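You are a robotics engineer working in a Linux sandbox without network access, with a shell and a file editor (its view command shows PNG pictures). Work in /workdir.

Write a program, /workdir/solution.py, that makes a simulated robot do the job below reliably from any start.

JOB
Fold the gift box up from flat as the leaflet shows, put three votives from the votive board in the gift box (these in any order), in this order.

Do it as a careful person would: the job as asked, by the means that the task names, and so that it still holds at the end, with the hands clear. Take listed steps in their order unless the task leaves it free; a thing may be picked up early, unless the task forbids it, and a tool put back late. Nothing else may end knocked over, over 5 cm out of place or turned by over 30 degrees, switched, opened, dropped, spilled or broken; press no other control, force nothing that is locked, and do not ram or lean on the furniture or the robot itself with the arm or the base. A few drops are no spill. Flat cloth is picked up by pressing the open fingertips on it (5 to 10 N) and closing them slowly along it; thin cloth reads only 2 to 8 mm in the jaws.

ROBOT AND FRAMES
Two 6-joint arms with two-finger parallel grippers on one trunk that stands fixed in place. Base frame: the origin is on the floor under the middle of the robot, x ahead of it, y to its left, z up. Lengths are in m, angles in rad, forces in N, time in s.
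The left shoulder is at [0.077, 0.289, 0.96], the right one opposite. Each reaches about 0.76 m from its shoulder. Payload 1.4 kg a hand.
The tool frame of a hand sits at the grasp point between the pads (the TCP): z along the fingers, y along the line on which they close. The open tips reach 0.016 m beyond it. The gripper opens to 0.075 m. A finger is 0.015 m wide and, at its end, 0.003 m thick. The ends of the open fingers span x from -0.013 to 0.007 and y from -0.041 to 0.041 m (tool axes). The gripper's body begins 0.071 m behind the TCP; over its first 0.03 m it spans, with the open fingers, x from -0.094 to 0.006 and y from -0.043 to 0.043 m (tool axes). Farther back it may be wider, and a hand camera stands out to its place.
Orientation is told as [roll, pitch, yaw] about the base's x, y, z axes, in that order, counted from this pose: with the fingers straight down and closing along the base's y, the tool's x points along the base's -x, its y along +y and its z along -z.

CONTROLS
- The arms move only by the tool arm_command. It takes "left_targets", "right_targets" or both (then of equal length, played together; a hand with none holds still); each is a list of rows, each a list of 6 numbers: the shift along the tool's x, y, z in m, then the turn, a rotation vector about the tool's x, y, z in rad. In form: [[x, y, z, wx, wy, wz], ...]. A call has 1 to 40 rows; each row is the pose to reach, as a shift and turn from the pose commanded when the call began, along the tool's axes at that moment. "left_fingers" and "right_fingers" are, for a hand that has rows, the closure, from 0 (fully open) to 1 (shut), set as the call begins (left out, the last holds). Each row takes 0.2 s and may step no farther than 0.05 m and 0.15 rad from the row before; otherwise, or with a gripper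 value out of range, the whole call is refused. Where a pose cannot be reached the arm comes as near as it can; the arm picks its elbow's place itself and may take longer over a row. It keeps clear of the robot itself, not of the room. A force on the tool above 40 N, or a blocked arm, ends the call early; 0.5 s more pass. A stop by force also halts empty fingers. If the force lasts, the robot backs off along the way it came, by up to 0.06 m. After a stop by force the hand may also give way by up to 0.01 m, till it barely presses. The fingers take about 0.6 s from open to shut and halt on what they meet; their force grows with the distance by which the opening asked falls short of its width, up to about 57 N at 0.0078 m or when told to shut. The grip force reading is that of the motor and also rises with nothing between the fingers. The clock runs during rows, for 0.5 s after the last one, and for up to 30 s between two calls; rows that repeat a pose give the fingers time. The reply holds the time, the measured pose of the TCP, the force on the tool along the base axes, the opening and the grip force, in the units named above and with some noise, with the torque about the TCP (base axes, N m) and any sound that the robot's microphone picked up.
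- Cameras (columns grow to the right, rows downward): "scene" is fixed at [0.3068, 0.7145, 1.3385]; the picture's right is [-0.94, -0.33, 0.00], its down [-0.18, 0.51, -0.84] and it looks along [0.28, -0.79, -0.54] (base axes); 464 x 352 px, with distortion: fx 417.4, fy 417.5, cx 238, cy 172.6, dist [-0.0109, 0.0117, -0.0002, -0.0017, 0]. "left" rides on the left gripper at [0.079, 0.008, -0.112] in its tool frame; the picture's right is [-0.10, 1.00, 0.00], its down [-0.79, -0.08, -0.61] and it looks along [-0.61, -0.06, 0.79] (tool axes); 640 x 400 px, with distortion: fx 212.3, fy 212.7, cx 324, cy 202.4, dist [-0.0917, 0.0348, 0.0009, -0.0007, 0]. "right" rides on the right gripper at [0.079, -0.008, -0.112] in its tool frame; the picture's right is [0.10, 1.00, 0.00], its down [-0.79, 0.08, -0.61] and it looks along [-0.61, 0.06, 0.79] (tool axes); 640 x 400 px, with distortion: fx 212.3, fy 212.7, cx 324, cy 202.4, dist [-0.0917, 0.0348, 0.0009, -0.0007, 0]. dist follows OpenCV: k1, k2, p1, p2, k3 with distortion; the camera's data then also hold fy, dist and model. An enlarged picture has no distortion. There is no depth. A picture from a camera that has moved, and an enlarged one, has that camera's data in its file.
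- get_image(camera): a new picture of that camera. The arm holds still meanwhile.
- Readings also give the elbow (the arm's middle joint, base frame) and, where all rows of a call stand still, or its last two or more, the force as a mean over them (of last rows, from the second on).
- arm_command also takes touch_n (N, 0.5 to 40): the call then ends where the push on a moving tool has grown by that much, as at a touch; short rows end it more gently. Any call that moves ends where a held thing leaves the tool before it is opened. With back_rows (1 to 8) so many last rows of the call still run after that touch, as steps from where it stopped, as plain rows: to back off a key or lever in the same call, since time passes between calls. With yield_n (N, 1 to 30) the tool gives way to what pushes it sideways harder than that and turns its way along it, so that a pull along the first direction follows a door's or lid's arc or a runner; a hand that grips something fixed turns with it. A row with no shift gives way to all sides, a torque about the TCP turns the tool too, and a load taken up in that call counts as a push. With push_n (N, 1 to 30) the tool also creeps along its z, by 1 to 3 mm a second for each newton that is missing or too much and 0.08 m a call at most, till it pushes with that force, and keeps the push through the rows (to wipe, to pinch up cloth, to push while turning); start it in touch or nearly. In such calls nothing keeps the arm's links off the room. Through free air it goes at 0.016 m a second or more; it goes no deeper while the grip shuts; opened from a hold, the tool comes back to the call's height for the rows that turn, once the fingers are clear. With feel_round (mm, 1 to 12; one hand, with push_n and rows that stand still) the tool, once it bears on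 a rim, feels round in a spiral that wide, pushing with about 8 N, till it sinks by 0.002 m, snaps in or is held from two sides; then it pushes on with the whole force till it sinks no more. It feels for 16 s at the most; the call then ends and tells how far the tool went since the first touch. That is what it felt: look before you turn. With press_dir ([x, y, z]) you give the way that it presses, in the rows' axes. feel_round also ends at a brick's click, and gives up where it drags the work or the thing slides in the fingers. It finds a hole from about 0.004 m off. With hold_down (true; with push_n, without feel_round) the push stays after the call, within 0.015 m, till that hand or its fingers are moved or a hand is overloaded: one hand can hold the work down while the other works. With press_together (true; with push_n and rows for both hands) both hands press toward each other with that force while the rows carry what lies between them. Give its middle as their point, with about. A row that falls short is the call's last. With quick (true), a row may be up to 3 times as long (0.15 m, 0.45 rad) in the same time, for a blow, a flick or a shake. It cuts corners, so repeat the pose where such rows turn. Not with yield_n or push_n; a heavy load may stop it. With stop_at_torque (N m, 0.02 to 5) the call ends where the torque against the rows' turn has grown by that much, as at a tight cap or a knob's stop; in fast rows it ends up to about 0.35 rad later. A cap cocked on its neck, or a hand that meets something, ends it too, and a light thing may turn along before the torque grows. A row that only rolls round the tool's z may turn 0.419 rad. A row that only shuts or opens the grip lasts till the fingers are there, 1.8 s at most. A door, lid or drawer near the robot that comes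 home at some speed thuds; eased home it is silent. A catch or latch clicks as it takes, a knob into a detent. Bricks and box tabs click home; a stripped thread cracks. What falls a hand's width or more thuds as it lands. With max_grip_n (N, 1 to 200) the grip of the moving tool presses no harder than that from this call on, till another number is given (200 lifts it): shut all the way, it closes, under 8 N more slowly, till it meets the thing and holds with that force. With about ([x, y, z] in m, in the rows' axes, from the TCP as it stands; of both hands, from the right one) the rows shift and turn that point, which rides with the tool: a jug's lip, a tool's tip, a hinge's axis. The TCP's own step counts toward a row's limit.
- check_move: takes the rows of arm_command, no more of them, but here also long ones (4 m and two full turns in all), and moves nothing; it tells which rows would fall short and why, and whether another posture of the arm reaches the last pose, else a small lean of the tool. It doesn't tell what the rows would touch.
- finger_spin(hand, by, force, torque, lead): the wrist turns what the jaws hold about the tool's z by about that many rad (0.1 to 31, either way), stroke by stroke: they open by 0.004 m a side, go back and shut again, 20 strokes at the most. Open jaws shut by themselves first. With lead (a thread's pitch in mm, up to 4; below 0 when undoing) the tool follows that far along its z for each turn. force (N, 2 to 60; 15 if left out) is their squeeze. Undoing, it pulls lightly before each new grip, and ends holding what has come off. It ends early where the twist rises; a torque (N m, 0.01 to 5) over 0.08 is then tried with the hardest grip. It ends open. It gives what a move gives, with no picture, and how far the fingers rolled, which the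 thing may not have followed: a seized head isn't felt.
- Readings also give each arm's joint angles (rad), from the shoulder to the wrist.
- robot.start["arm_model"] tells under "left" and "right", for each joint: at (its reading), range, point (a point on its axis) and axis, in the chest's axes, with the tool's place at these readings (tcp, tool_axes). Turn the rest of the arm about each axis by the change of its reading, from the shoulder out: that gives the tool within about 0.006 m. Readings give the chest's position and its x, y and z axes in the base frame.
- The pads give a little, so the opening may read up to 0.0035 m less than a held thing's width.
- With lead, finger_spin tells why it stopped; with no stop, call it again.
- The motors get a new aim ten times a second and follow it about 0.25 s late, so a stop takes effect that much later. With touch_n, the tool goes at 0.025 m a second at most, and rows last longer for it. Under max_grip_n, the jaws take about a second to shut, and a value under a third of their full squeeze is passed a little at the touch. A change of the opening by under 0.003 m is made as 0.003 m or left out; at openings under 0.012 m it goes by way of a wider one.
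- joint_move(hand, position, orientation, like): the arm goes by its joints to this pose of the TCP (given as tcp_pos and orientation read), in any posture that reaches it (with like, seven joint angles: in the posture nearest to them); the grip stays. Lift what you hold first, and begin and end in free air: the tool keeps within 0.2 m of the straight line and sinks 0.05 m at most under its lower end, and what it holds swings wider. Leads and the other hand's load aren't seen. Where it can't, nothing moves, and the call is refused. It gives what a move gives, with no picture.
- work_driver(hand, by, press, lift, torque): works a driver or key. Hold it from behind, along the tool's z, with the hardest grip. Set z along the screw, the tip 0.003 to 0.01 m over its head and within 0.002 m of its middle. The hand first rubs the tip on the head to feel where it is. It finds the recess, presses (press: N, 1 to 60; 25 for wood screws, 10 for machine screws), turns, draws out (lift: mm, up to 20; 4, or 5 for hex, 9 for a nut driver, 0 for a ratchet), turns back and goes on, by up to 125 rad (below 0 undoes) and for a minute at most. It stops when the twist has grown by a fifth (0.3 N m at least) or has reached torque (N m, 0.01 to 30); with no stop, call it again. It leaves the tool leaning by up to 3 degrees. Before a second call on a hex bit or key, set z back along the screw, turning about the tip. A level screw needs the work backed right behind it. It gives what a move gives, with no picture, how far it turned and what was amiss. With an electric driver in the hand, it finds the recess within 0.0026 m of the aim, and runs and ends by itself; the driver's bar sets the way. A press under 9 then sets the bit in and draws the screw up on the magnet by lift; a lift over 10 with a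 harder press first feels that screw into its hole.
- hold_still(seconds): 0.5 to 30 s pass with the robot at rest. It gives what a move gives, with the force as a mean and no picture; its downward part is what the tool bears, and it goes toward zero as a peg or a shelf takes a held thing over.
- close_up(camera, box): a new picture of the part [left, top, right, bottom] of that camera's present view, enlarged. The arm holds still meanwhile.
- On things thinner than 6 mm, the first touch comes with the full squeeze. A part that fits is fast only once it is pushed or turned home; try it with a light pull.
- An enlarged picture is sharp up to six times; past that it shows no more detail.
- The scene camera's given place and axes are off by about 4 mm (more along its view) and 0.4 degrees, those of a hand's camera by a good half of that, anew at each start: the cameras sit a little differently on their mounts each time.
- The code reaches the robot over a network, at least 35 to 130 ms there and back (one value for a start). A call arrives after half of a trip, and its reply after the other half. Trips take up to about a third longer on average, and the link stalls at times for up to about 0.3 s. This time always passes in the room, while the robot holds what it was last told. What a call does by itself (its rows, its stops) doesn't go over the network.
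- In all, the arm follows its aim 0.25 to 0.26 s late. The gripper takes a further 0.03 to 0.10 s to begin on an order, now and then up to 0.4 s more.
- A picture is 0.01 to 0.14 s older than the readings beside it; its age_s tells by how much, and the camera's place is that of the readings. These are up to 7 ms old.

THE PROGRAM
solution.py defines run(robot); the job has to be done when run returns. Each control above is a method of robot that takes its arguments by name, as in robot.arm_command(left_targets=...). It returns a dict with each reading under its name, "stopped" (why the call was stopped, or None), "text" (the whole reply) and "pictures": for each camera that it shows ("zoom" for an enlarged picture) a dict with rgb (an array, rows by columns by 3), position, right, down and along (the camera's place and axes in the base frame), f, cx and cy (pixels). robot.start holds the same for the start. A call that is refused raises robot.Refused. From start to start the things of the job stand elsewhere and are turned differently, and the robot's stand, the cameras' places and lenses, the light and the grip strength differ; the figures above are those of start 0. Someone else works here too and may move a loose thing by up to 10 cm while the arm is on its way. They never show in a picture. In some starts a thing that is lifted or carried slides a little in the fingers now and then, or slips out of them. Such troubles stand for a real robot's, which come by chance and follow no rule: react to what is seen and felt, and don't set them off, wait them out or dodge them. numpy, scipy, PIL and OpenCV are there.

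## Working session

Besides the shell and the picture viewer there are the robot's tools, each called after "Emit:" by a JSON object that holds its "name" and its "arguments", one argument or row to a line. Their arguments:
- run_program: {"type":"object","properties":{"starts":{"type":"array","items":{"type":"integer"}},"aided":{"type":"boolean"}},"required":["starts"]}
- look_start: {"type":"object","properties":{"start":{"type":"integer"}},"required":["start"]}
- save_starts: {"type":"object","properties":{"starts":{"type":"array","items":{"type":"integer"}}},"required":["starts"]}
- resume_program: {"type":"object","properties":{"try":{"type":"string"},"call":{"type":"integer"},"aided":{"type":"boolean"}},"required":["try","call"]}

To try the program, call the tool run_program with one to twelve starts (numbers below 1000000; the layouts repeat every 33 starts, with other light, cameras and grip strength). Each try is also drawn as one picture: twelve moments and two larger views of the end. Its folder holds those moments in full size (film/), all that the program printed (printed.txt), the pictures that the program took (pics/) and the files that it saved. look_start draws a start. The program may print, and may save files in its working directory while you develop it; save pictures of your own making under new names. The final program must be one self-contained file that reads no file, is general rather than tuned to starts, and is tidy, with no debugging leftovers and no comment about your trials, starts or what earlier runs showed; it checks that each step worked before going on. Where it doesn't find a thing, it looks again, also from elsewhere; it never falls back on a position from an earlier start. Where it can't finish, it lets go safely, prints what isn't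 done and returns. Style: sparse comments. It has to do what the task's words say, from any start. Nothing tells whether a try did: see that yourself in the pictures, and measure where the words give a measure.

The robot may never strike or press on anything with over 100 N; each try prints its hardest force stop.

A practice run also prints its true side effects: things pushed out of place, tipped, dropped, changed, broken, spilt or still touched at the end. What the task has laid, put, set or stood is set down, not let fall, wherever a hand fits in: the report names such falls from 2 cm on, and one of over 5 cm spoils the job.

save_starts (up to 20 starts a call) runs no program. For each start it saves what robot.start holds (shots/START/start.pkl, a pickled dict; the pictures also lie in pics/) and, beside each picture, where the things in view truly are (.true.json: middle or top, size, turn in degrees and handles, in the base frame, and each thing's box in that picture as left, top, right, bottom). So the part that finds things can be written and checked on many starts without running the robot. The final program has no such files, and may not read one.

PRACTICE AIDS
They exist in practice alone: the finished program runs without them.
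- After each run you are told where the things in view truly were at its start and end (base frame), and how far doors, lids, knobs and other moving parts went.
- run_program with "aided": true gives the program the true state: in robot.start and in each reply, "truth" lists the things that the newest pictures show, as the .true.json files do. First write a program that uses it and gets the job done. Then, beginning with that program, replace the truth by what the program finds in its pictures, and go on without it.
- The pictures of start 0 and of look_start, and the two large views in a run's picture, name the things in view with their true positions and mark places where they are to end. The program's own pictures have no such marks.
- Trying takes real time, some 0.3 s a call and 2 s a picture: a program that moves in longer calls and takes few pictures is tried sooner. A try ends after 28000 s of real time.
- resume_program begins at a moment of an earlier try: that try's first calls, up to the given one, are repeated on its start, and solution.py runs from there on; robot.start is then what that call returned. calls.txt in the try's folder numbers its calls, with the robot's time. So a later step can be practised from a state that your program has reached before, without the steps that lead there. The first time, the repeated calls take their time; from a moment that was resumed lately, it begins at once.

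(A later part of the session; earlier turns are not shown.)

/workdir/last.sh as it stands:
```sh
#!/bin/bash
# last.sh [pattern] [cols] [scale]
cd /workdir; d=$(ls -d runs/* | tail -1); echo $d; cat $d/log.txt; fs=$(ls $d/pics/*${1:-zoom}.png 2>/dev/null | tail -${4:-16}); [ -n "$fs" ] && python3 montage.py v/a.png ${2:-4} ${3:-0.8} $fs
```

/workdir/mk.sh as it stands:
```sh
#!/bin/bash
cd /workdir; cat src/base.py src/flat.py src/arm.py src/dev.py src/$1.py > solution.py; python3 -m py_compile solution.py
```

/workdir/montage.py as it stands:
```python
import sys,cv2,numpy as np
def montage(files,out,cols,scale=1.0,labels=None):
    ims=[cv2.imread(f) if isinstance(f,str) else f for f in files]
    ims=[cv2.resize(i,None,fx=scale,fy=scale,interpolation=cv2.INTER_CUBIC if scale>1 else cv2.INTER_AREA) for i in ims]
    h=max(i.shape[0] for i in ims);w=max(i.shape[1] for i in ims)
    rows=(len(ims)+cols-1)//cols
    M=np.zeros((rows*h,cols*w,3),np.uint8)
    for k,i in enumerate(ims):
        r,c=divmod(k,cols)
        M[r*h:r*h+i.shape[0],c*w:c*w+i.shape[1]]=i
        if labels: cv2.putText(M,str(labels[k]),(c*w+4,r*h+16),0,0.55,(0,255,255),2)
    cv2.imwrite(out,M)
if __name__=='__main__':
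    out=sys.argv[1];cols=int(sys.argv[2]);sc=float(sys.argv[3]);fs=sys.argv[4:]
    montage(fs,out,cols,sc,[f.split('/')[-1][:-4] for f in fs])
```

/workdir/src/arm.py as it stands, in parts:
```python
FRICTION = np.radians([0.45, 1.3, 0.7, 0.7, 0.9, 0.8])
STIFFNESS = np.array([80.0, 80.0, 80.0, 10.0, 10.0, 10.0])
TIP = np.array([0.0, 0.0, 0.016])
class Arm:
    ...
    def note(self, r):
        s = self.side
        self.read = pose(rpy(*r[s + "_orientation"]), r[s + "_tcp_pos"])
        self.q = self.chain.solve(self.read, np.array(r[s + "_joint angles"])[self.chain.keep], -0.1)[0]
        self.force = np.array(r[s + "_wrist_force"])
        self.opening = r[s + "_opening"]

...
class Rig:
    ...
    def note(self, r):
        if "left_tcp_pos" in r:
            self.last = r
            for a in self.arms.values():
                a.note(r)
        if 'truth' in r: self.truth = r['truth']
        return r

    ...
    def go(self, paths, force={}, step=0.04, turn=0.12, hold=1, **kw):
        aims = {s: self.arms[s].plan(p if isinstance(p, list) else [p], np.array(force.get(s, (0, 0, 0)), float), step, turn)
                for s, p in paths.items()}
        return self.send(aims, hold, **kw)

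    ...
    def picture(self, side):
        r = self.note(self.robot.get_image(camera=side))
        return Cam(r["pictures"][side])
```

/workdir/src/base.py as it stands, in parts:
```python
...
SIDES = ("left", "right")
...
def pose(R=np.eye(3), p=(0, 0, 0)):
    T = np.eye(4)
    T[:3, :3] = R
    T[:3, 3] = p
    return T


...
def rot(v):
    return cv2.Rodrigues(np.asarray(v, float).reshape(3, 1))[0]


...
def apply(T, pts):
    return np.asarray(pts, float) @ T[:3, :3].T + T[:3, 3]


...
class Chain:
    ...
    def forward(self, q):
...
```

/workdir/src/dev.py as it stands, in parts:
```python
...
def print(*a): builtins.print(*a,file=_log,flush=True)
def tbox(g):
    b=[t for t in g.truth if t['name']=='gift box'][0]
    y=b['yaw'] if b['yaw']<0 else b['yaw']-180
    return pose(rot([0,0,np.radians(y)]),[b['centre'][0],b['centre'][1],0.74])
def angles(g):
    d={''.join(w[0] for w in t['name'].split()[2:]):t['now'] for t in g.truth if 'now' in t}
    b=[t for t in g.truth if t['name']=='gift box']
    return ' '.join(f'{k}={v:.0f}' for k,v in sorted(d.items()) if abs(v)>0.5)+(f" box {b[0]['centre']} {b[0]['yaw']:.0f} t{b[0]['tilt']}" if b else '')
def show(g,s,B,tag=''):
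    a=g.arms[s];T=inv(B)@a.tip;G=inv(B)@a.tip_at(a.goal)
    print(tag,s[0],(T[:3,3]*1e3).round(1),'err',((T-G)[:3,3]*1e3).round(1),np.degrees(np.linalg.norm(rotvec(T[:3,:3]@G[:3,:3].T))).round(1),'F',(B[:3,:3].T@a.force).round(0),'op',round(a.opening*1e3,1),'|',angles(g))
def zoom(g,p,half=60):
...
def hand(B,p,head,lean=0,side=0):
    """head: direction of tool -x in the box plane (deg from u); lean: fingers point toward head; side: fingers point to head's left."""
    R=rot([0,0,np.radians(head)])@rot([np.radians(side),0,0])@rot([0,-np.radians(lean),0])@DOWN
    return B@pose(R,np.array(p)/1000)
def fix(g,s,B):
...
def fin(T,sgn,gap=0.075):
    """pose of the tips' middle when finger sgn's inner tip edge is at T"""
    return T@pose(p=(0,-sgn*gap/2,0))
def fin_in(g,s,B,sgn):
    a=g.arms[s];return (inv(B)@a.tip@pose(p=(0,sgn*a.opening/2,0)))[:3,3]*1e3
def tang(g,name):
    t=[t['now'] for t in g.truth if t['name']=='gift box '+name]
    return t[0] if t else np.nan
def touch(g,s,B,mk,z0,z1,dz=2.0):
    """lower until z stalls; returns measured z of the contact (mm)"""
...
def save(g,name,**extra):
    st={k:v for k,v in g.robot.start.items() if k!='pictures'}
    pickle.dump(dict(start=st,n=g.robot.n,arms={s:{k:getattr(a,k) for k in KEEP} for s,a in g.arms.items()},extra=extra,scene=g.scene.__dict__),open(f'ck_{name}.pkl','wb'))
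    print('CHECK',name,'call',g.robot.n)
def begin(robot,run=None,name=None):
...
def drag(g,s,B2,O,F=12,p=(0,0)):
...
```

```bash
cd /workdir; ./last.sh left 2 0.7 4
```

```text
runs/019_start21
fix left 186 0.09 [-1.7  0.2 -4. ] [-0.3  0.5  0.2 -0.4 -0.   0.5]
fix right 204 0.1 [-17.   -0.2   2.6] [ 2.2 -3.9  6.8 -9.9  0.8  2.9]
touch left [(7.0, 7.3, 0.3), (5.0, 5.7, 1.0), (3.0, 4.4, 1.6), (1.0, 3.5, 2.4), (-1.0, 3.3, 2.6), (-3.0, 3.1, 4.4)]
drag l [ -6.2 -12.1   1.6] err [ -3.2 -12.6  -1.5] 2.3 F [ 1.  6. 10.] op 75.0 |  box [0.446, 0.067, 0.741] -88 t0
   rel [  0.3 -13.1   1.6]
drag l [  9.7 -20.5   4.1] err [ 9.4 -7.5  1. ] 2.1 F [-3. -1.  6.] op 75.0 |  box [0.437, 0.054, 0.741] -89 t0
   rel [  3.5 -12.6   4.1]
drag l [-14.3  -5.4   3.1] err [-17.8   7.2   0. ] 3.0 F [-1. -4.  6.] op 75.0 |  box [0.443, 0.063, 0.741] -89 t0
   rel [-11.3  -3.2   3.1]
touch right [(8.0, 8.4, 3.2), (6.0, 8.2, 3.7), (4.0, 8.2, 4.7)]
hold r [64.1 -1.7  6.4] err [ 4.1 -1.7 -1.8] 1.6 F [-1.  1.  6.] op 75.0 |  box [0.443, 0.063, 0.741] -89 t0
under l [ -60.9 -105.4  -27.3] err [-0.9 -3.4 -3.3] 1.1 F [-0. -2.  2.] op 0.0 |  box [0.443, 0.063, 0.741] -89 t0
CHECK under call 37
fold15 l [ -63.3 -109.8    2.6] err [ -3.3 -11.7  -5.9] 2.4 F [-1. -0. -3.] op 0.0 | fw=5 box [0.444, 0.062, 0.742] -90 t0
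  back l [ -64.6 -105.1  -19.7] err [-4.6 -9.1 -6.5] 2.0 F [-2. -2.  2.] op 0.0 |  box [0.444, 0.062, 0.741] -90 t0
fold30 l [-58.7 -98.   17.5] err [ 1.3 -3.2 -1.6] 1.4 F [-1. -1. -2.] op 0.0 | fw=1 box [0.444, 0.062, 0.741] -90 t0
  TEXT stopped in row 5 (left hand): the force on the tool passed its limit at 40 N (the readings are from after the stop); the commanded pose is now the measured one
STOP stopped in row 5 (left hand): the force on the tool passed its limit at 40 N (the readings are from after the stop); the commanded pose is now the measured one
  back l [-60.4 -95.5   7.8] err [0. 0. 0.] 0.0 F [-1. -0. -0.] op 0.0 | lfe=1 box [0.444, 0.062, 0.741] -90 t0
fold45 l [-59.5 -91.6  26.7] err [ 0.5 -2.6 -1.7] 1.2 F [-0. -1. -2.] op 0.0 | lfe=1 box [0.452, 0.058, 0.741] -90 t0
  TEXT stopped in row 8 (left hand): the force on the tool passed its limit at 42 N (the readings are from after the stop); the commanded pose is now the measured one
STOP stopped in row 8 (left hand): the force on the tool passed its limit at 42 N (the readings are from after the stop); the commanded pose is now the measured one
  back l [ -65.9 -106.1    0.5] err [0. 0. 0.] 0.0 F [ 0. -4.  4.] op 0.0 | lfe=1 box [0.452, 0.058, 0.741] -90 t0
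fold60 l [-58.3 -82.   36.9] err [ 1.7 -1.   1. ] 0.9 F [-1.  0. -2.] op 0.0 | lfe=1 box [0.452, 0.058, 0.741] -90 t0
  back l [ -68.4 -105.    -0.3] err [-8.4 -7.8  9.4] 2.1 F [ -2. -17.  27.] op 0.0 | lfe=1 box [0.452, 0.058, 0.741] -90 t0
fold90 l [-60.8 -64.   41.7] err [-0.8 -3.5 -1.8] 0.6 F [-1. -2.  0.] op 0.0 | lfe=1 box [0.452, 0.058, 0.741] -90 t0
  back l [ -64.6 -103.8    9.1] err [-4.6 -6.4 -3. ] 1.0 F [0. 1. 1.] op 0.0 | lfe=1 box [0.452, 0.058, 0.741] -90 t0
fold110 l [-60.2 -49.3  40.2] err [-0.2 -3.4 -2.2] 0.9 F [-1. -3.  0.] op 0.0 | lfe=1 box [0.452, 0.058, 0.741] -90 t0
  back l [-63.6 -96.   23.2] err [-3.6 -4.8 -2.3] 0.9 F [-1.  1.  2.] op 0.0 | lfe=1 box [0.452, 0.058, 0.741] -90 t0
fold130 l [-61.5 -36.9  34.4] err [-1.5 -4.3 -1.8] 0.8 F [-1. -2.  1.] op 0.0 | lfe=1 box [0.452, 0.058, 0.741] -90 t0
  back l [-61.7 -84.1  37.4] err [-1.7 -3.1  1.5] 0.3 F [ 2.  2. -0.] op 0.0 | lfe=1 box [0.452, 0.058, 0.741] -90 t0
fold150 l [-62.1 -26.5  24.8] err [-2.1 -4.4 -1.1] 1.0 F [-2. -1.  1.] op 0.0 | lfe=1 box [0.452, 0.058, 0.741] -90 t0
  back l [-61.5 -70.7  44.7] err [-1.5 -3.   2.5] 0.2 F [ 1.  3. -2.] op 0.0 | lfe=1 box [0.452, 0.058, 0.741] -90 t0
10s l [-61.4 -71.2  44.8] err [-1.4 -3.5  2.7] 0.1 F [ 0.  2. -1.] op 0.0 | lfe=1 box [0.452, 0.058, 0.741] -90 t0
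10s l [-61.4 -71.5  44.9] err [-1.4 -3.8  2.8] 0.1 F [ 1.  1. -0.] op 0.0 | lfe=1 box [0.452, 0.058, 0.741] -90 t0
10s l [-61.4 -71.8  45.2] err [-1.4 -4.   3. ] 0.2 F [ 1.  1. -0.] op 0.0 | lfe=1 box [0.452, 0.058, 0.741] -90 t0
```

```bash
cd /workdir; cat > src/e11.py <<'E'
def run(robot):
    g=begin(robot,'019','under');B=g.extra['B'];L,R='left','right';robot=g.robot
    u=-60;al=np.radians(28);V=B[:3,1];Z=np.array([0,0,1.])
    def at(a,deep=26):
        t=np.radians(a)
        if a<62: p=np.array([-56.5-53*np.cos(t)+deep*np.sin(al)-3*np.cos(al),53*np.sin(t)-deep*np.cos(al)-3*np.sin(al)])
        else: r=53-deep+min(12,(a-62)*.3);p=np.array([-56.5-r*np.cos(t)-3*np.sin(t),r*np.sin(t)-3*np.cos(t)])
        return hand(B,(u,*p),0,15,28)
    n=V*np.cos(al)+Z*np.sin(al)
    g.go({L:at(0)},force={L:n*1.0},step=0.005);show(g,L,B,'0');print(tang(g,'front wall'))
    for a in range(5,50,5):
        g.go({L:at(a)},force={L:n*1.5},step=0.005);show(g,L,B,a);print(tang(g,'front wall'),g.arms[L].force.round(1))
        if a in (15,30): g.picture(L)
        if tang(g,'front wall')<a-20: return
    save(g,'45',B=B)
    for a in range(40,-1,-10):
        g.go({L:at(a)},step=0.005);show(g,L,B,a);print(tang(g,'front wall'))
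    for top in (70,90,110,130,150):
        g.go({L:[at(a) for a in range(0,top+1,10)]},force={L:n*1.5},step=0.01);show(g,L,B,f'fold{top}');print(tang(g,'front wall'),g.arms[L].force.round(1))
        g.go({L:[at(a) for a in range(top,9,-10)]},step=0.01);show(g,L,B,f'  back');print(tang(g,'front wall'))
    for k in range(3):
        g.note(robot.hold_still(seconds=10));print(tang(g,'front wall'))
    g.picture(L)
E
./mk.sh e11
```

```text
(no output)
```

Emit:
{"name": "resume_program", "arguments": {
  "try": "019_start21",
  "call": 37,
  "aided": true
}}

```text
start 21: the program ran to its end; ended at 51 s after 9 calls; force stops 0; side effects: fair box is still touched; fair box front is still touched; picture: runs/020_start21/film.png
truly, at the start (base frame, m): gift box middle [0.488, 0.06, 0.741], turned -88.0 degrees; votive middle [0.445, -0.266, 0.769], turned -78.0 degrees; gift box inside top [0.492, 0.061, 0.743], turned -88.0 degrees; votive middle [0.615, -0.23, 0.769], turned -78.0 degrees; votive middle [0.53, -0.248, 0.769], turned -78.0 degrees; gift box front wall middle [0.405, 0.058, 0.741], turned to -0.0 degrees (shut 90.0, open 0.0); gift box left front ear middle [0.403, 0.182, 0.741], turned to -0.0 degrees (shut 90.0, open 0.0); gift box right front ear middle [0.41, -0.067, 0.741], turned to -0.0 degrees (shut 90.0, open 0.0); gift box left outer wall middle [0.484, 0.19, 0.741], turned to 0.0 degrees (shut 90.0, open 0.0); gift box right outer wall middle [0.492, -0.069, 0.741], turned to 0.0 degrees (shut 90.0, open 0.0); gift box left wall top middle [0.483, 0.22, 0.741], turned to -0.0 degrees (shut 90.0, open 0.0); gift box right wall top middle [0.493, -0.099, 0.741], turned to -0.0 degrees (shut 90.0, open 0.0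); gift box left inner wall middle [0.482, 0.25, 0.741], turned to -0.0 degrees (shut 90.0, open 0.0); gift box right inner wall middle [0.494, -0.129, 0.741], turned to -0.0 degrees (shut 90.0, open 0.0); gift box back wall middle [0.571, 0.063, 0.741], turned to -0.0 degrees (shut 90.0, open 0.0); gift box left back ear middle [0.566, 0.188, 0.741], turned to 0.0 degrees (shut 90.0, open 0.0)
truly, at the end (base frame, m): gift box middle [0.445, 0.062, 0.743], turned -90.0 degrees; votive middle [0.445, -0.266, 0.769], turned -78.0 degrees; gift box inside top [0.449, 0.062, 0.745], turned -90.0 degrees; votive middle [0.615, -0.23, 0.769], turned -78.0 degrees; votive middle [0.53, -0.248, 0.769], turned -78.0 degrees; gift box right outer wall middle [0.445, -0.068, 0.741], turned to 0.9 degrees (shut 90.0, open 0.0); gift box left front ear middle [0.363, 0.187, 0.748], turned to 0.0 degrees (shut 90.0, open 0.0); gift box front wall middle [0.362, 0.062, 0.746], turned to 6.2 degrees (shut 90.0, open 0.0); gift box right wall top middle [0.445, -0.097, 0.742], turned to -0.0 degrees (shut 90.0, open 0.0); gift box right front ear middle [0.363, -0.062, 0.744], turned to 0.4 degrees (shut 90.0, open 0.0); gift box right back ear middle [0.526, -0.062, 0.742], turned to 0.9 degrees (shut 90.0, open 0.0); gift box right inner wall middle [0.445, -0.127, 0.742], turned to -0.0 degrees (shut 90.0, open 0.0); gift box back wall middle [0.528, 0.062, 0.743], turned to 0.0 degrees (shut 90.0, open 0.0); gift box left outer wall middle [0.445, 0.192, 0.745], turned to 0.0 degrees (shut 90.0, open 0.0); gift box left wall top middle [0.445, 0.222, 0.746], turned to 0.0 degrees (shut 90.0, open 0.0); gift box left inner wall middle [0.445, 0.252, 0.746], turned to -0.0 degrees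 (shut 90.0, open 0.0)
truly, parts that move: gift box front wall turns from 90 (shut) to 0 (open) degrees: -0 at the start, -0 to 6.4 on the way, 6.2 at the end; gift box left front ear turns from 90 (shut) to 0 (open) degrees: -0 at the start, -0 to -0 on the way, 0 at the end; gift box right front ear turns from 90 (shut) to 0 (open) degrees: -0 at the start, -0 to 0.4 on the way, 0.4 at the end; gift box left outer wall turns from 90 (shut) to 0 (open) degrees: 0 at the start, 0 to 0.1 on the way, 0 at the end; gift box right outer wall turns from 90 (shut) to 0 (open) degrees: 0 at the start, 0 to 0.9 on the way, 0.9 at the end; gift box left wall top turns from 90 (shut) to 0 (open) degrees: -0 at the start, -0 to -0 on the way, 0 at the end; gift box right wall top turns from 90 (shut) to 0 (open) degrees: -0 at the start, -0 to -0 on the way, -0 at the end; gift box left inner wall turns from 90 (shut) to 0 (open) degrees: -0 at the start, -0 to -0 on the way, -0 at the end
```

```bash
cd /workdir; ./last.sh left 2 0.7 4
```

```text
runs/020_start21
0 l [ -61.9 -104.2  -28.6] err [-1.9 -4.3 -4.2] 1.2 F [-1. -3.  3.] op 0.0 |  box [0.444, 0.062, 0.741] -89 t0
-0.0
5 l [ -61.8 -103.5  -25.4] err [-1.8 -3.8 -5.7] 1.4 F [ 0. -3. -5.] op 0.0 |  box [0.444, 0.062, 0.741] -89 t0
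0.3 [-2.7 -0.5 -4.9]
10 l [ -61.3 -104.5  -21.7] err [-1.3 -5.3 -6.5] 1.7 F [ 1. -1. -4.] op 0.0 |  box [0.444, 0.062, 0.741] -89 t0
0.3 [-0.9 -1.  -4.4]
15 l [ -61.  -104.3  -17.3] err [-1.  -6.2 -6.6] 1.9 F [ 0. -3. -6.] op 0.0 | fw=3 box [0.444, 0.062, 0.742] -90 t0
2.6 [-3.  -0.3 -6. ]
20 l [ -61.3 -104.   -13.3] err [-1.3 -7.2 -7.1] 2.0 F [ 1. -2. -5.] op 0.0 | fw=5 box [0.444, 0.062, 0.742] -90 t0
5.2 [-2.3 -0.9 -5. ]
25 l [ -61.6 -103.9   -9.3] err [-1.6 -8.9 -7.4] 2.0 F [ 0. -2. -4.] op 0.0 | fw=6 rbe=1 row=1 box [0.444, 0.062, 0.743] -90 t1
6.4 [-1.5 -0.3 -3.8]
30 l [ -62.4 -103.5   -6.5] err [ -2.4 -10.6  -8.7] 2.6 F [ 1. -4. -6.] op 0.0 | fw=6 rbe=1 row=1 box [0.445, 0.062, 0.743] -90 t1
6.2 [-3.8 -0.9 -5.6]
```

```bash
cd /workdir; cat > src/e11.py <<'E'
def run(robot):
    g=begin(robot,'019','under');B=g.extra['B'];L,R='left','right';robot=g.robot
    u=-70;al=np.radians(28);V=B[:3,1];Z=np.array([0,0,1.])
    def at(a,deep=26):
        t=np.radians(a)
        if a<62: p=np.array([-56.5-53*np.cos(t)+deep*np.sin(al)-3*np.cos(al),53*np.sin(t)-deep*np.cos(al)-3*np.sin(al)])
        else: r=53-deep+min(12,(a-62)*.3);p=np.array([-56.5-r*np.cos(t)-3*np.sin(t),r*np.sin(t)-3*np.cos(t)])
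        return hand(B,(u,*p),0,33,28)
    n=V*np.cos(al)+Z*np.sin(al)
    g.go({L:at(-3,20)},step=0.005)
    H=lambda z,u=25:hand(B,(u,0,z),172,43)
    g.go({R:[H(25,60),H(20)]},step=0.01)
    zh=touch(g,R,B,H,12,-12)
    g.go({R:H(zh)},force={R:(0,0,-22)});show(g,R,B,'hold')
    def est():
        a=g.arms[L];T,ax,p=a.chain.forward(a.q+a.offset);J=np.cross(ax,apply(T,TIP)-p)
        tau=(a.aim-a.q-FRICTION*a.way)*STIFFNESS;w=1/(FRICTION*STIFFNESS)
        return (B[:3,:3].T@np.linalg.lstsq(J*w[:,None],tau*w,rcond=None)[0]).round(1)
    F=1.0
    for a in list(range(0,30,5))+list(range(30,70,10)):
        t=np.radians(a);f=(V*np.sin(t)+Z*np.cos(t))*F+n*2
        g.go({L:at(a)},force={L:f},step=0.005);show(g,L,B,a);print(tang(g,'front wall'),est())
        if a in (15,40): g.picture(L)
        if tang(g,'front wall')<a-5: F+=1
        if tang(g,'front wall')<a-25: return
    save(g,'60',B=B)
    for a in range(50,-1,-10):
        g.go({L:at(a)},step=0.005);show(g,L,B,a);print(tang(g,'front wall'),est())
    g.picture(L);zoom(g,B[:3,3],90)
E
./mk.sh e11
```

```text
(no output)
```

Emit:
{"name": "resume_program", "arguments": {
  "try": "019_start21",
  "call": 37,
  "aided": true
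}}

```text
start 21: the program ran to its end; ended at 65 s after 20 calls; force stops 0; side effects: fair box is still touched; fair box front is still touched; picture: runs/021_start21/film.png
truly, at the start (base frame, m): gift box middle [0.488, 0.06, 0.741], turned -88.0 degrees; votive middle [0.445, -0.266, 0.769], turned -78.0 degrees; gift box inside top [0.492, 0.061, 0.743], turned -88.0 degrees; votive middle [0.615, -0.23, 0.769], turned -78.0 degrees; votive middle [0.53, -0.248, 0.769], turned -78.0 degrees; gift box front wall middle [0.405, 0.058, 0.741], turned to -0.0 degrees (shut 90.0, open 0.0); gift box left front ear middle [0.403, 0.182, 0.741], turned to -0.0 degrees (shut 90.0, open 0.0); gift box right front ear middle [0.41, -0.067, 0.741], turned to -0.0 degrees (shut 90.0, open 0.0); gift box left outer wall middle [0.484, 0.19, 0.741], turned to 0.0 degrees (shut 90.0, open 0.0); gift box right outer wall middle [0.492, -0.069, 0.741], turned to 0.0 degrees (shut 90.0, open 0.0); gift box left wall top middle [0.483, 0.22, 0.741], turned to -0.0 degrees (shut 90.0, open 0.0); gift box right wall top middle [0.493, -0.099, 0.741], turned to -0.0 degrees (shut 90.0, open 0.0); gift box left inner wall middle [0.482, 0.25, 0.741], turned to -0.0 degrees (shut 90.0, open 0.0); gift box right inner wall middle [0.494, -0.129, 0.741], turned to -0.0 degrees (shut 90.0, open 0.0); gift box back wall middle [0.571, 0.063, 0.741], turned to -0.0 degrees (shut 90.0, open 0.0); gift box left back ear middle [0.566, 0.188, 0.741], turned to 0.0 degrees (shut 90.0, open 0.0)
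truly, at the end (base frame, m): gift box middle [0.446, 0.061, 0.741], turned -91.0 degrees; votive middle [0.445, -0.266, 0.769], turned -78.0 degrees; gift box inside top [0.45, 0.06, 0.743], turned -91.0 degrees; votive middle [0.615, -0.23, 0.769], turned -78.0 degrees; votive middle [0.53, -0.248, 0.769], turned -78.0 degrees; gift box left front ear middle [0.366, 0.187, 0.742], turned to 0.0 degrees (shut 90.0, open 0.0); gift box front wall middle [0.362, 0.062, 0.742], turned to 0.9 degrees (shut 90.0, open 0.0); gift box right outer wall middle [0.443, -0.069, 0.742], turned to 0.0 degrees (shut 90.0, open 0.0); gift box back wall middle [0.529, 0.059, 0.742], turned to 0.0 degrees (shut 90.0, open 0.0); gift box right back ear middle [0.525, -0.066, 0.742], turned to 0.0 degrees (shut 90.0, open 0.0); gift box right front ear middle [0.362, -0.063, 0.742], turned to 0.0 degrees (shut 90.0, open 0.0); gift box right wall top middle [0.443, -0.099, 0.742], turned to -0.0 degrees (shut 90.0, open 0.0); gift box left outer wall middle [0.448, 0.191, 0.742], turned to 0.0 degrees (shut 90.0, open 0.0); gift box left wall top middle [0.448, 0.22, 0.742], turned to 0.0 degrees (shut 90.0, open 0.0); gift box right inner wall middle [0.442, -0.129, 0.742], turned to -0.0 degrees (shut 90.0, open 0.0); gift box left inner wall middle [0.449, 0.25, 0.742], turned to -0.0 degrees (shut 90.0, open 0.0)
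truly, parts that move: gift box front wall turns from 90 (shut) to 0 (open) degrees: -0 at the start, -0 to 0.9 on the way, 0.9 at the end; gift box left front ear turns from 90 (shut) to 0 (open) degrees: -0 at the start, -0 to -0 on the way, 0 at the end; gift box right front ear turns from 90 (shut) to 0 (open) degrees: -0 at the start, -0 to -0 on the way, 0 at the end; gift box left outer wall turns from 90 (shut) to 0 (open) degrees: 0 at the start, 0 to 0 on the way, 0 at the end; gift box right outer wall turns from 90 (shut) to 0 (open) degrees: 0 at the start, 0 to 0 on the way, 0 at the end; gift box left wall top turns from 90 (shut) to 0 (open) degrees: -0 at the start, -0 to -0 on the way, 0 at the end; gift box right wall top turns from 90 (shut) to 0 (open) degrees: -0 at the start, -0 to -0 on the way, -0 at the end; gift box left inner wall turns from 90 (shut) to 0 (open) degrees: -0 at the start, -0 to -0 on the way, -0 at the end
```

```bash
cd /workdir; ./last.sh '' 2 0.7 4
```

```text
runs/021_start21
touch right [(10.0, 13.6, 1.8), (8.0, 9.6, 0.8), (6.0, 9.6, 1.6), (4.0, 9.5, 2.0)]
  TEXT stopped in row 5 (right hand): the arm was blocked (hand on something outside); the commanded pose is now the measured one
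STOP stopped in row 5 (right hand): the arm was blocked (hand on something outside); the commanded pose is now the measured one
hold r [24.2  2.6  8.2] err [0. 0. 0.] 0.0 F [1. 1. 3.] op 74.8 |  box [0.443, 0.062, 0.741] -89 t0
0 l [ -71.2 -103.7  -27. ] err [-1.2 -3.8 -2.7] 1.2 F [-3. -7.  5.] op 0.0 |  box [0.444, 0.061, 0.741] -90 t0
0.0 [-0.4  1.4  4. ]
5 l [ -71.1 -104.3  -23.3] err [-1.1 -4.5 -3.5] 1.5 F [ 1. -2. -5.] op 0.0 |  box [0.444, 0.061, 0.741] -90 t0
0.0 [-1.   1.   5.3]
10 l [ -71.2 -104.8  -19.3] err [-1.2 -5.7 -4.2] 1.8 F [-0. -2. -4.] op 0.0 |  box [0.444, 0.061, 0.741] -90 t0
0.0 [-1.3  0.9  6.3]
15 l [ -70.8 -104.4  -14.5] err [-0.8 -6.3 -3.8] 1.8 F [ 1. -3. -6.] op 0.0 |  box [0.444, 0.061, 0.741] -90 t0
0.0 [-1.1  1.6  6.8]
20 l [ -70.9 -103.4  -12.2] err [-0.9 -6.6 -5.9] 2.1 F [ 1. -6. -5.] op 0.0 |  box [0.445, 0.061, 0.741] -90 t0
0.2 [-2.4  0.4 11.1]
25 l [ -71.4 -102.7   -8.4] err [-1.4 -7.7 -6.4] 2.3 F [ 0. -5. -7.] op 0.0 | fw=1 box [0.445, 0.061, 0.741] -91 t0
0.6 [-1.8  2.2  9.9]
30 l [ -71.5 -102.3   -4.7] err [-1.5 -9.4 -6.9] 2.6 F [ 1. -7. -7.] op 0.0 | fw=1 box [0.446, 0.061, 0.741] -91 t0
0.9 [-1.7  3.3 10.6]
```

```bash
cd /workdir; python3 montage.py v/a.png 2 1.0 runs/020_start21/pics/*left.png runs/021_start21/pics/*left.png runs/021_start21/film/11*.png; ls runs/020_start21/pics runs/021_start21/pics
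```

```text
runs/020_start21/pics:
045_left.json
045_left.png
051_left.json
051_left.png
056_left.json
056_left.png

runs/021_start21/pics:
046_left.json
046_left.png
066_left.json
066_left.png
```

View /workdir/v/a.png

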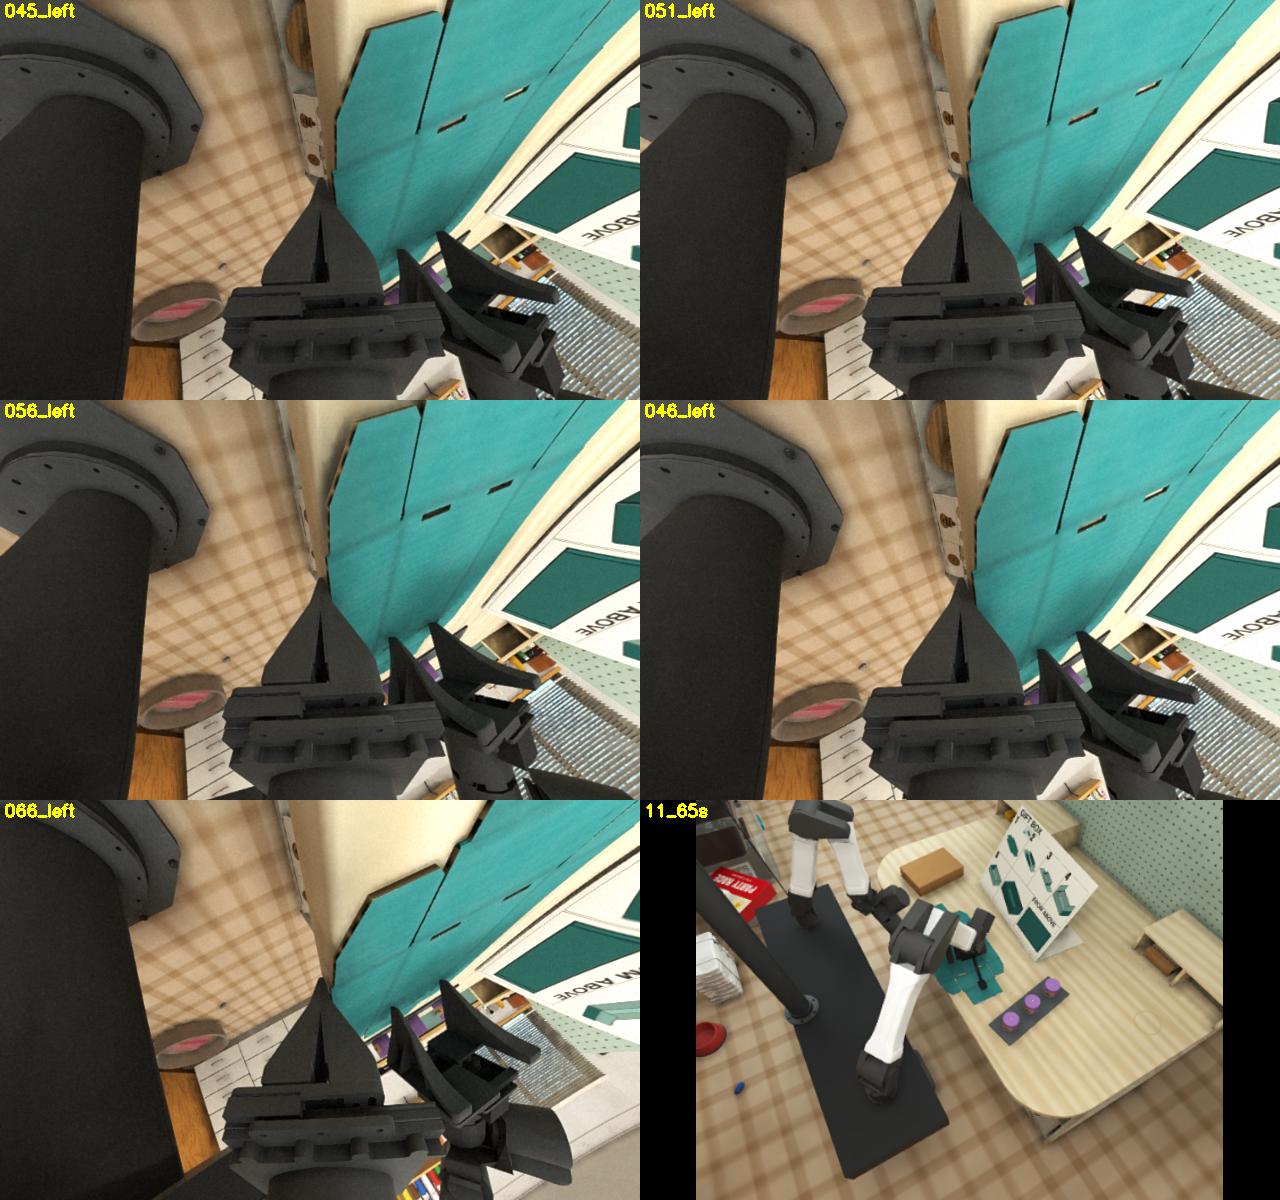

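```bash
cd /workdir
cat >> src/dev.py <<'E'
def est(g,s,B):
    a=g.arms[s];T,ax,p=a.chain.forward(a.q+a.offset);J=np.cross(ax,apply(T,TIP)-p)
    tau=(a.aim-a.q-FRICTION*a.way)*STIFFNESS;w=1/(FRICTION*STIFFNESS)
    return (B[:3,:3].T@np.linalg.lstsq(J*w[:,None],tau*w,rcond=None)[0]).round(1)
E
cat > src/e9.py <<'E'
def run(robot):
    g=begin(robot);B=tbox(g);robot=g.robot
    L,R='left','right'
    g.go({L:hand(B,(-60,0,90),40,25),R:hand(B,(150,-70,90),150,20)},fingers={L:0,R:0})
    for s in SIDES: fix(g,s,B)
    g.go({R:hand(B,(220,-100,120),150,20)},fingers={R:0})
    B=drag(g,L,pose(rot([0,0,-np.pi/2]),[0.405,0.06,.74]),(55,25))
    u=-70;al=np.radians(28);V=B[:3,1];Z=np.array([0,0,1.])
    P=lambda v,z:fin(hand(B,(u,v,z),0,30,28),-1)
    g.go({L:P(-110,60)});fix(g,L,B)
    H=lambda z:hand(B,(35,0,z),170,40)
    g.go({R:H(30)})
    zh=touch(g,R,B,H,12,-12)
    g.go({R:H(zh)},force={R:(0,0,-15)});show(g,R,B,'hold')
    def at(a,deep=22):
        t=np.radians(a)
        if a<62: p=np.array([-56.5-53*np.cos(t)+deep*np.sin(al),53*np.sin(t)-deep*np.cos(al)])
        else: r=53-deep+min(12,(a-62)*.3);p=np.array([-56.5-r*np.cos(t)-1.5*np.sin(t),r*np.sin(t)-1.5*np.cos(t)])
        return P(*p)
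    g.go({L:[P(-120,20),P(-120,0),P(-107,-20)]},step=0.01);g.picture(L);show(g,L,B,'under')
    save(g,'under',B=B)
    n=V*np.cos(al)+Z*np.sin(al)
    F=0.0
    for a in list(range(0,30,5))+list(range(30,70,10)):
        t=np.radians(a);f=(V*np.sin(t)+Z*np.cos(t))*F+(V*np.cos(t)-Z*np.sin(t))*(1.5+F*.4)
        g.go({L:at(a)},force={L:f},step=0.005);print(a,fin_in(g,L,B,-1).round(1),tang(g,'front wall'),est(g,L,B),angles(g))
        if a in (15,40): g.picture(L)
        if tang(g,'front wall')<a-4: F+=1
        if tang(g,'front wall')<a-25: return
    save(g,'60',B=B)
    for a in range(50,-1,-10):
        g.go({L:at(a)},step=0.005);print(a,fin_in(g,L,B,-1).round(1),tang(g,'front wall'),est(g,L,B))
    g.picture(L);zoom(g,B[:3,3],90)
E
./mk.sh e9
```

```text
(no output)
```

Emit:
{"name": "run_program", "arguments": {
  "starts": [21],
  "aided": true
}}

```text
start 21: the program ran to its end; ended at 55 s after 50 calls; force stops 0; side effects: fair box is still touched; fair box front is still touched; picture: runs/022_start21/film.png
truly, at the start (base frame, m): gift box middle [0.488, 0.06, 0.741], turned -88.0 degrees; votive middle [0.445, -0.266, 0.769], turned -78.0 degrees; gift box inside top [0.492, 0.061, 0.743], turned -88.0 degrees; votive middle [0.615, -0.23, 0.769], turned -78.0 degrees; votive middle [0.53, -0.248, 0.769], turned -78.0 degrees; gift box front wall middle [0.405, 0.058, 0.741], turned to -0.0 degrees (shut 90.0, open 0.0); gift box left front ear middle [0.403, 0.182, 0.741], turned to -0.0 degrees (shut 90.0, open 0.0); gift box right front ear middle [0.41, -0.067, 0.741], turned to -0.0 degrees (shut 90.0, open 0.0); gift box left outer wall middle [0.484, 0.19, 0.741], turned to 0.0 degrees (shut 90.0, open 0.0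); gift box right outer wall middle [0.492, -0.069, 0.741], turned to 0.0 degrees (shut 90.0, open 0.0); gift box left wall top middle [0.483, 0.22, 0.741], turned to -0.0 degrees (shut 90.0, open 0.0); gift box right wall top middle [0.493, -0.099, 0.741], turned to -0.0 degrees (shut 90.0, open 0.0); gift box left inner wall middle [0.482, 0.25, 0.741], turned to -0.0 degrees (shut 90.0, open 0.0); gift box right inner wall middle [0.494, -0.129, 0.741], turned to -0.0 degrees (shut 90.0, open 0.0); gift box back wall middle [0.571, 0.063, 0.741], turned to -0.0 degrees (shut 90.0, open 0.0); gift box left back ear middle [0.566, 0.188, 0.741], turned to 0.0 degrees (shut 90.0, open 0.0)
truly, at the end (base frame, m): gift box middle [0.412, 0.057, 0.746], turned -94.0 degrees; votive middle [0.445, -0.266, 0.769], turned -78.0 degrees; gift box inside top [0.416, 0.057, 0.747], turned -94.0 degrees; votive middle [0.615, -0.23, 0.769], turned -78.0 degrees; votive middle [0.53, -0.248, 0.769], turned -78.0 degrees; gift box left front ear middle [0.341, 0.187, 0.759], turned to 0.0 degrees (shut 90.0, open 0.0); gift box right outer wall middle [0.403, -0.072, 0.741], turned to 2.4 degrees (shut 90.0, open 0.0); gift box front wall middle [0.331, 0.063, 0.754], turned to 18.0 degrees (shut 90.0, open 0.0); gift box back wall middle [0.495, 0.051, 0.746], turned to 0.2 degrees (shut 90.0, open 0.0); gift box left outer wall middle [0.422, 0.187, 0.751], turned to -0.0 degrees (shut 90.0, open 0.0); gift box right back ear middle [0.485, -0.073, 0.742], turned to 2.2 degrees (shut 90.0, open 0.0); gift box right wall top middle [0.4, -0.102, 0.742], turned to -0.0 degrees (shut 90.0, open 0.0); gift box right front ear middle [0.323, -0.061, 0.749], turned to 0.9 degrees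 (shut 90.0, open 0.0); gift box left wall top middle [0.424, 0.216, 0.753], turned to 0.0 degrees (shut 90.0, open 0.0); gift box left inner wall middle [0.426, 0.246, 0.754], turned to 0.0 degrees (shut 90.0, open 0.0); gift box right inner wall middle [0.398, -0.131, 0.742], turned to -0.0 degrees (shut 90.0, open 0.0)
truly, parts that move: gift box front wall turns from 90 (shut) to 0 (open) degrees: -0 at the start, -0 to 18 on the way, 18 at the end; gift box left front ear turns from 90 (shut) to 0 (open) degrees: -0 at the start, -0 to 0.1 on the way, 0 at the end; gift box right front ear turns from 90 (shut) to 0 (open) degrees: -0 at the start, -0 to 0.9 on the way, 0.9 at the end; gift box left outer wall turns from 90 (shut) to 0 (open) degrees: 0 at the start, 0 to 0 on the way, -0 at the end; gift box right outer wall turns from 90 (shut) to 0 (open) degrees: 0 at the start, 0 to 2.4 on the way, 2.4 at the end; gift box left wall top turns from 90 (shut) to 0 (open) degrees: -0 at the start, -0 to -0 on the way, 0 at the end; gift box right wall top turns from 90 (shut) to 0 (open) degrees: -0 at the start, -0 to -0 on the way, -0 at the end; gift box left inner wall turns from 90 (shut) to 0 (open) degrees: -0 at the start, -0 to -0 on the way, 0 at the end
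```

```bash
cd /workdir; ./last.sh '' 2 0.7 4
```

```text
runs/022_start21
fix left 186 0.11 [-1.3  0.1 -3.9] [-0.2  0.5  0.1 -0.4 -0.   0.5]
fix right 200 0.12 [-17.4  -0.5   2.4] [  2.3  -3.9   6.9 -10.    0.9   3. ]
touch left [(7.0, 9.7, 0.9), (5.0, 9.1, 1.3), (3.0, 5.0, 0.5), (1.0, 4.1, 1.3), (-1.0, 3.9, 1.4), (-3.0, 3.7, 3.7)]
drag l [ -5.4 -13.1   1.6] err [ -6.2 -13.9  -2.1] 2.6 F [ 1.  5. 13.] op 75.0 |  box [0.412, 0.07, 0.741] -87 t0
   rel [  3.5 -20.3   1.6]
drag l [  6.8 -27.4   3.6] err [ 3.3 -7.1 -0.1] 1.7 F [-3.  4. 10.] op 75.0 |  box [0.398, 0.059, 0.741] -89 t0
   rel [  5.5 -20.5   3.6]
drag l [  0.6 -16.4   2.7] err [-4.9  4.1 -1. ] 1.3 F [-0. -7. 13.] op 75.0 |  box [0.404, 0.06, 0.741] -89 t0
   rel [  0.3 -15.4   2.7]
fix left 189 0.09 [ 0.4  2.7 -3.2] [-0.7  1.9 -0.  -1.5 -0.5 -0.2]
touch right [(10.0, 13.3, 0.8), (8.0, 9.2, 1.2), (6.0, 8.7, 1.3), (4.0, 8.7, 2.6), (2.0, 8.5, 3.5)]
hold r [39.4  1.9  6.1] err [ 4.4  1.9 -2.4] 0.6 F [-2.  2.  8.] op 75.0 |  box [0.403, 0.059, 0.741] -89 t0
under l [-71.1 -77.3  -6.9] err [-1.1 -3.4 -4.5] 0.8 F [ 0. -2.  2.] op 75.0 |  box [0.403, 0.059, 0.741] -89 t0
CHECK under call 39
0 [-69.2 -99.7 -21.6] 0.1 [-1.8 -0.6  3.8]  box [0.403, 0.059, 0.741] -89 t0
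5 [-69.2 -98.8 -16.9] 4.7 [-2.  -1.2  4.5] fw=5 box [0.403, 0.059, 0.741] -89 t0
10 [-69.6 -99.5 -13.1] 7.5 [-2.  -0.9  4. ] fw=8 box [0.403, 0.059, 0.741] -89 t0
15 [-69.2 -98.8  -9.1] 11.4 [-1.6 -0.4  2.1] fw=11 box [0.403, 0.059, 0.742] -89 t0
20 [ -71.5 -102.3   -6.1] 7.7 [-1.   0.7  1.6] fw=8 rbe=1 row=1 box [0.403, 0.058, 0.742] -89 t0
25 [ -73.2 -101.5   -2. ] 9.7 [-0.4  2.4  0.9] fw=10 rbe=1 row=1 box [0.403, 0.058, 0.742] -90 t0
30 [ -73.9 -100.     1.8] 11.9 [ 0.3  4.  -0.3] fw=12 rbe=1 row=1 box [0.404, 0.059, 0.742] -90 t0
40 [-76.7 -95.2   7.2] 15.0 [0.  3.8 1.2] fw=15 rbe=1 row=1 box [0.406, 0.059, 0.744] -91 t1
50 [-79.4 -84.7  15.2] 18.0 [0.5 4.4 1.3] fw=18 rbe=2 rfe=1 row=2 box [0.412, 0.057, 0.746] -94 t2
```

```bash
cd /workdir; cat > src/e12.py <<'E'
def run(robot):
    g=begin(robot,'022','under');B=g.extra['B'];L,R='left','right';robot=g.robot
    u=-60;V=B[:3,1];Z=np.array([0,0,1.])
    g.go({R:[hand(B,(40,0,60),170,40),hand(B,(200,-40,90),160,25)]},step=0.02)
    def P(v,z,al,w): return fin(hand(B,(u,v,z),0,20,al),1,w/1000)
    al=20
    z=touch(g,L,B,lambda z:P(-48,z,al,75),14,-15)
    zb=fin_in(g,L,B,1)[2];print(fin_in(g,L,B,1).round(1),fin_in(g,L,B,-1).round(1))
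    def rep(t): print(t,fin_in(g,L,B,1).round(1),fin_in(g,L,B,-1).round(1),'w',round(g.arms[L].opening*1e3,1),g.last['left_grip_force'],tang(g,'front wall'),g.arms[L].force.round(),angles(g))
    g.go({L:P(-48,zb,al,75)},force={L:-Z*10});rep('press')
    for w in (66,58,54,50,45,40,34,28,20,12,3):
        g.go({L:P(-50,zb,al,max(w,g.arms[L].opening*1e3-10))},force={L:-Z*10},fingers={L:1-w/75},max_grip_n=25,hold=3);rep(w)
        if w in(50,34,3): g.picture(L)
    save(g,'shut',B=B,zb=zb)
    g.go({L:P(-50,zb,al,40)},force={L:-Z*5},fingers={L:1-40/75},hold=3);rep('open40')
    g.go({L:P(-50,zb,al,75)},force={L:-Z*5},fingers={L:0},hold=3);rep('open')
    for k in range(2):
        g.note(robot.hold_still(seconds=10));rep('10s')
    g.picture(L)
E
./mk.sh e12
```

```text
(no output)
```

Emit:
{"name": "resume_program", "arguments": {
  "try": "022_start21",
  "call": 39,
  "aided": true
}}

```text
start 21: the program ran to its end; ended at 122 s after 40 calls; force stops 0; side effects: fair box front is still touched; picture: runs/023_start21/film.png
truly, at the start (base frame, m): gift box middle [0.488, 0.06, 0.741], turned -88.0 degrees; votive middle [0.445, -0.266, 0.769], turned -78.0 degrees; gift box inside top [0.492, 0.061, 0.743], turned -88.0 degrees; votive middle [0.615, -0.23, 0.769], turned -78.0 degrees; votive middle [0.53, -0.248, 0.769], turned -78.0 degrees; gift box front wall middle [0.405, 0.058, 0.741], turned to -0.0 degrees (shut 90.0, open 0.0); gift box left front ear middle [0.403, 0.182, 0.741], turned to -0.0 degrees (shut 90.0, open 0.0); gift box right front ear middle [0.41, -0.067, 0.741], turned to -0.0 degrees (shut 90.0, open 0.0); gift box left outer wall middle [0.484, 0.19, 0.741], turned to 0.0 degrees (shut 90.0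, open 0.0); gift box right outer wall middle [0.492, -0.069, 0.741], turned to 0.0 degrees (shut 90.0, open 0.0); gift box left wall top middle [0.483, 0.22, 0.741], turned to -0.0 degrees (shut 90.0, open 0.0); gift box right wall top middle [0.493, -0.099, 0.741], turned to -0.0 degrees (shut 90.0, open 0.0); gift box left inner wall middle [0.482, 0.25, 0.741], turned to -0.0 degrees (shut 90.0, open 0.0); gift box right inner wall middle [0.494, -0.129, 0.741], turned to -0.0 degrees (shut 90.0, open 0.0); gift box back wall middle [0.571, 0.063, 0.741], turned to -0.0 degrees (shut 90.0, open 0.0); gift box left back ear middle [0.566, 0.188, 0.741], turned to 0.0 degrees (shut 90.0, open 0.0)
truly, at the end (base frame, m): gift box middle [0.423, 0.043, 0.742], turned -87.0 degrees; votive middle [0.445, -0.266, 0.769], turned -78.0 degrees; gift box inside top [0.427, 0.043, 0.743], turned -87.0 degrees; votive middle [0.615, -0.23, 0.769], turned -78.0 degrees; votive middle [0.53, -0.248, 0.769], turned -78.0 degrees; gift box left front ear middle [0.335, 0.164, 0.742], turned to 0.1 degrees (shut 90.0, open 0.0); gift box front wall middle [0.34, 0.039, 0.741], turned to -0.0 degrees (shut 90.0, open 0.0); gift box left outer wall middle [0.416, 0.173, 0.742], turned to 0.0 degrees (shut 90.0, open 0.0); gift box left wall top middle [0.415, 0.203, 0.742], turned to -0.0 degrees (shut 90.0, open 0.0); gift box right inner wall middle [0.432, -0.146, 0.742], turned to 0.0 degrees (shut 90.0, open 0.0); gift box right front ear middle [0.348, -0.085, 0.742], turned to 0.1 degrees (shut 90.0, open 0.0); gift box right wall top middle [0.431, -0.117, 0.742], turned to 0.0 degrees (shut 90.0, open 0.0); gift box left inner wall middle [0.413, 0.232, 0.742], turned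 to -0.0 degrees (shut 90.0, open 0.0); gift box right outer wall middle [0.429, -0.087, 0.742], turned to -0.0 degrees (shut 90.0, open 0.0); gift box left back ear middle [0.498, 0.172, 0.742], turned to 0.0 degrees (shut 90.0, open 0.0); gift box right back ear middle [0.511, -0.077, 0.742], turned to 0.1 degrees (shut 90.0, open 0.0)
truly, parts that move: gift box front wall turns from 90 (shut) to 0 (open) degrees: -0 at the start, -0 to 5.8 on the way, -0 at the end; gift box left front ear turns from 90 (shut) to 0 (open) degrees: -0 at the start, -0 to 0.1 on the way, 0.1 at the end; gift box right front ear turns from 90 (shut) to 0 (open) degrees: -0 at the start, -0 to 0.1 on the way, 0.1 at the end; gift box left outer wall turns from 90 (shut) to 0 (open) degrees: 0 at the start, 0 to 0 on the way, 0 at the end; gift box right outer wall turns from 90 (shut) to 0 (open) degrees: 0 at the start, 0 to 0 on the way, -0 at the end; gift box left wall top turns from 90 (shut) to 0 (open) degrees: -0 at the start, -0 to -0 on the way, -0 at the end; gift box right wall top turns from 90 (shut) to 0 (open) degrees: -0 at the start, -0 to -0 on the way, 0 at the end; gift box left inner wall turns from 90 (shut) to 0 (open) degrees: -0 at the start, -0 to -0 on the way, -0 at the end
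```

```bash
cd /workdir; ./last.sh '' 2 0.7 4
```

```text
runs/023_start21
touch left [(12.0, 6.1, 1.7), (10.0, 3.8, 1.6), (8.0, 3.5, 1.1), (6.0, 1.9, 1.9), (4.0, 0.6, 1.4), (2.0, 0.2, 3.9), (0.0, -0.2, 4.9), (-2.0, -1.0, 6.6), (-4.0, -1.3, 7.9), (-6.0, -1.8, 8.6), (-8.0, -2.0, 9.6), (-10.0, -2.4, 9.8), (-12.0, -2.8, 11.2), (-14.0, -3.3, 11.4)]
[-57.4 -36.4  -0.7] [ -55.4 -104.7  -31.6]
press [-63.8 -48.6  -1.4] [ -63.3 -118.6  -28.2] w 75.0 0.4 0.0 [ 2. -2.  3.]  box [0.425, 0.044, 0.742] -87 t0
66 [-64.3 -48.2  -1.1] [ -64.3 -110.   -24.2] w 66.0 1.3 -0.0 [ 0. -0.  6.]  box [0.424, 0.044, 0.742] -87 t0
58 [-64.4 -49.1  -1.4] [ -64.7 -104.2  -21.5] w 58.6 1.5 0.0 [-2.  0.  8.]  box [0.423, 0.044, 0.742] -87 t0
54 [-63.8 -49.9  -1.2] [ -64.  -100.6  -19.7] w 54.0 1.1 -0.0 [-1.  0.  6.]  box [0.423, 0.044, 0.742] -87 t0
50 [-64.  -50.3  -1.3] [-64.3 -97.2 -18.6] w 50.0 1.6 0.0 [ 0. -0.  6.]  box [0.422, 0.044, 0.742] -87 t0
45 [-63.9 -50.7  -1.6] [-64.3 -92.7 -17. ] w 44.8 1.9 -0.0 [-0. -1.  7.]  box [0.422, 0.044, 0.742] -87 t0
40 [-64.  -53.   -1.3] [-64.4 -92.1 -15.4] w 41.6 11.0 1.5 [-2.  0.  8.] fw=2 box [0.422, 0.044, 0.742] -87 t0
34 [-63.9 -55.9  -0.6] [-64.3 -91.5 -12.6] w 37.6 19.7 4.7 [-5. -0. 11.] fw=5 box [0.422, 0.044, 0.742] -87 t0
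28 [-64.  -56.   -0.5] [-64.4 -91.3 -12.3] w 37.2 21.7 5.0 [-5.  0. 11.] fw=5 box [0.422, 0.044, 0.742] -87 t0
20 [-64.  -55.7  -0.5] [-64.5 -91.1 -12.1] w 37.2 21.5 5.4 [-6.  0. 11.] fw=5 box [0.422, 0.044, 0.742] -87 t0
12 [-64.1 -55.7  -0.4] [-64.5 -90.9 -11.9] w 37.0 20.3 5.6 [-6.  1. 11.] fw=6 box [0.422, 0.044, 0.741] -87 t0
3 [-64.  -55.8  -0.3] [-64.4 -90.8 -11.8] w 36.8 21.3 5.8 [-6.  0. 11.] fw=6 box [0.422, 0.044, 0.742] -87 t0
CHECK shut call 74
open40 [-63.5 -55.1  -0.1] [-63.5 -92.8 -13.5] w 40.0 0.9 -0.0 [ 1. -0.  2.]  box [0.422, 0.044, 0.742] -87 t0
open [-66.9 -49.7  -1. ] [ -66.7 -119.6  -28.2] w 75.0 0.1 -0.0 [-3.  2. 10.]  box [0.423, 0.043, 0.742] -87 t0
10s [-66.8 -49.4  -1. ] [ -66.5 -119.3  -28.4] w 75.0 0.3 -0.0 [-2.  2.  9.]  box [0.423, 0.043, 0.742] -87 t0
10s [-66.7 -49.4  -1. ] [ -66.4 -119.1  -28.5] w 75.0 0.0 -0.0 [-1.  1.  9.]  box [0.423, 0.043, 0.742] -87 t0
```

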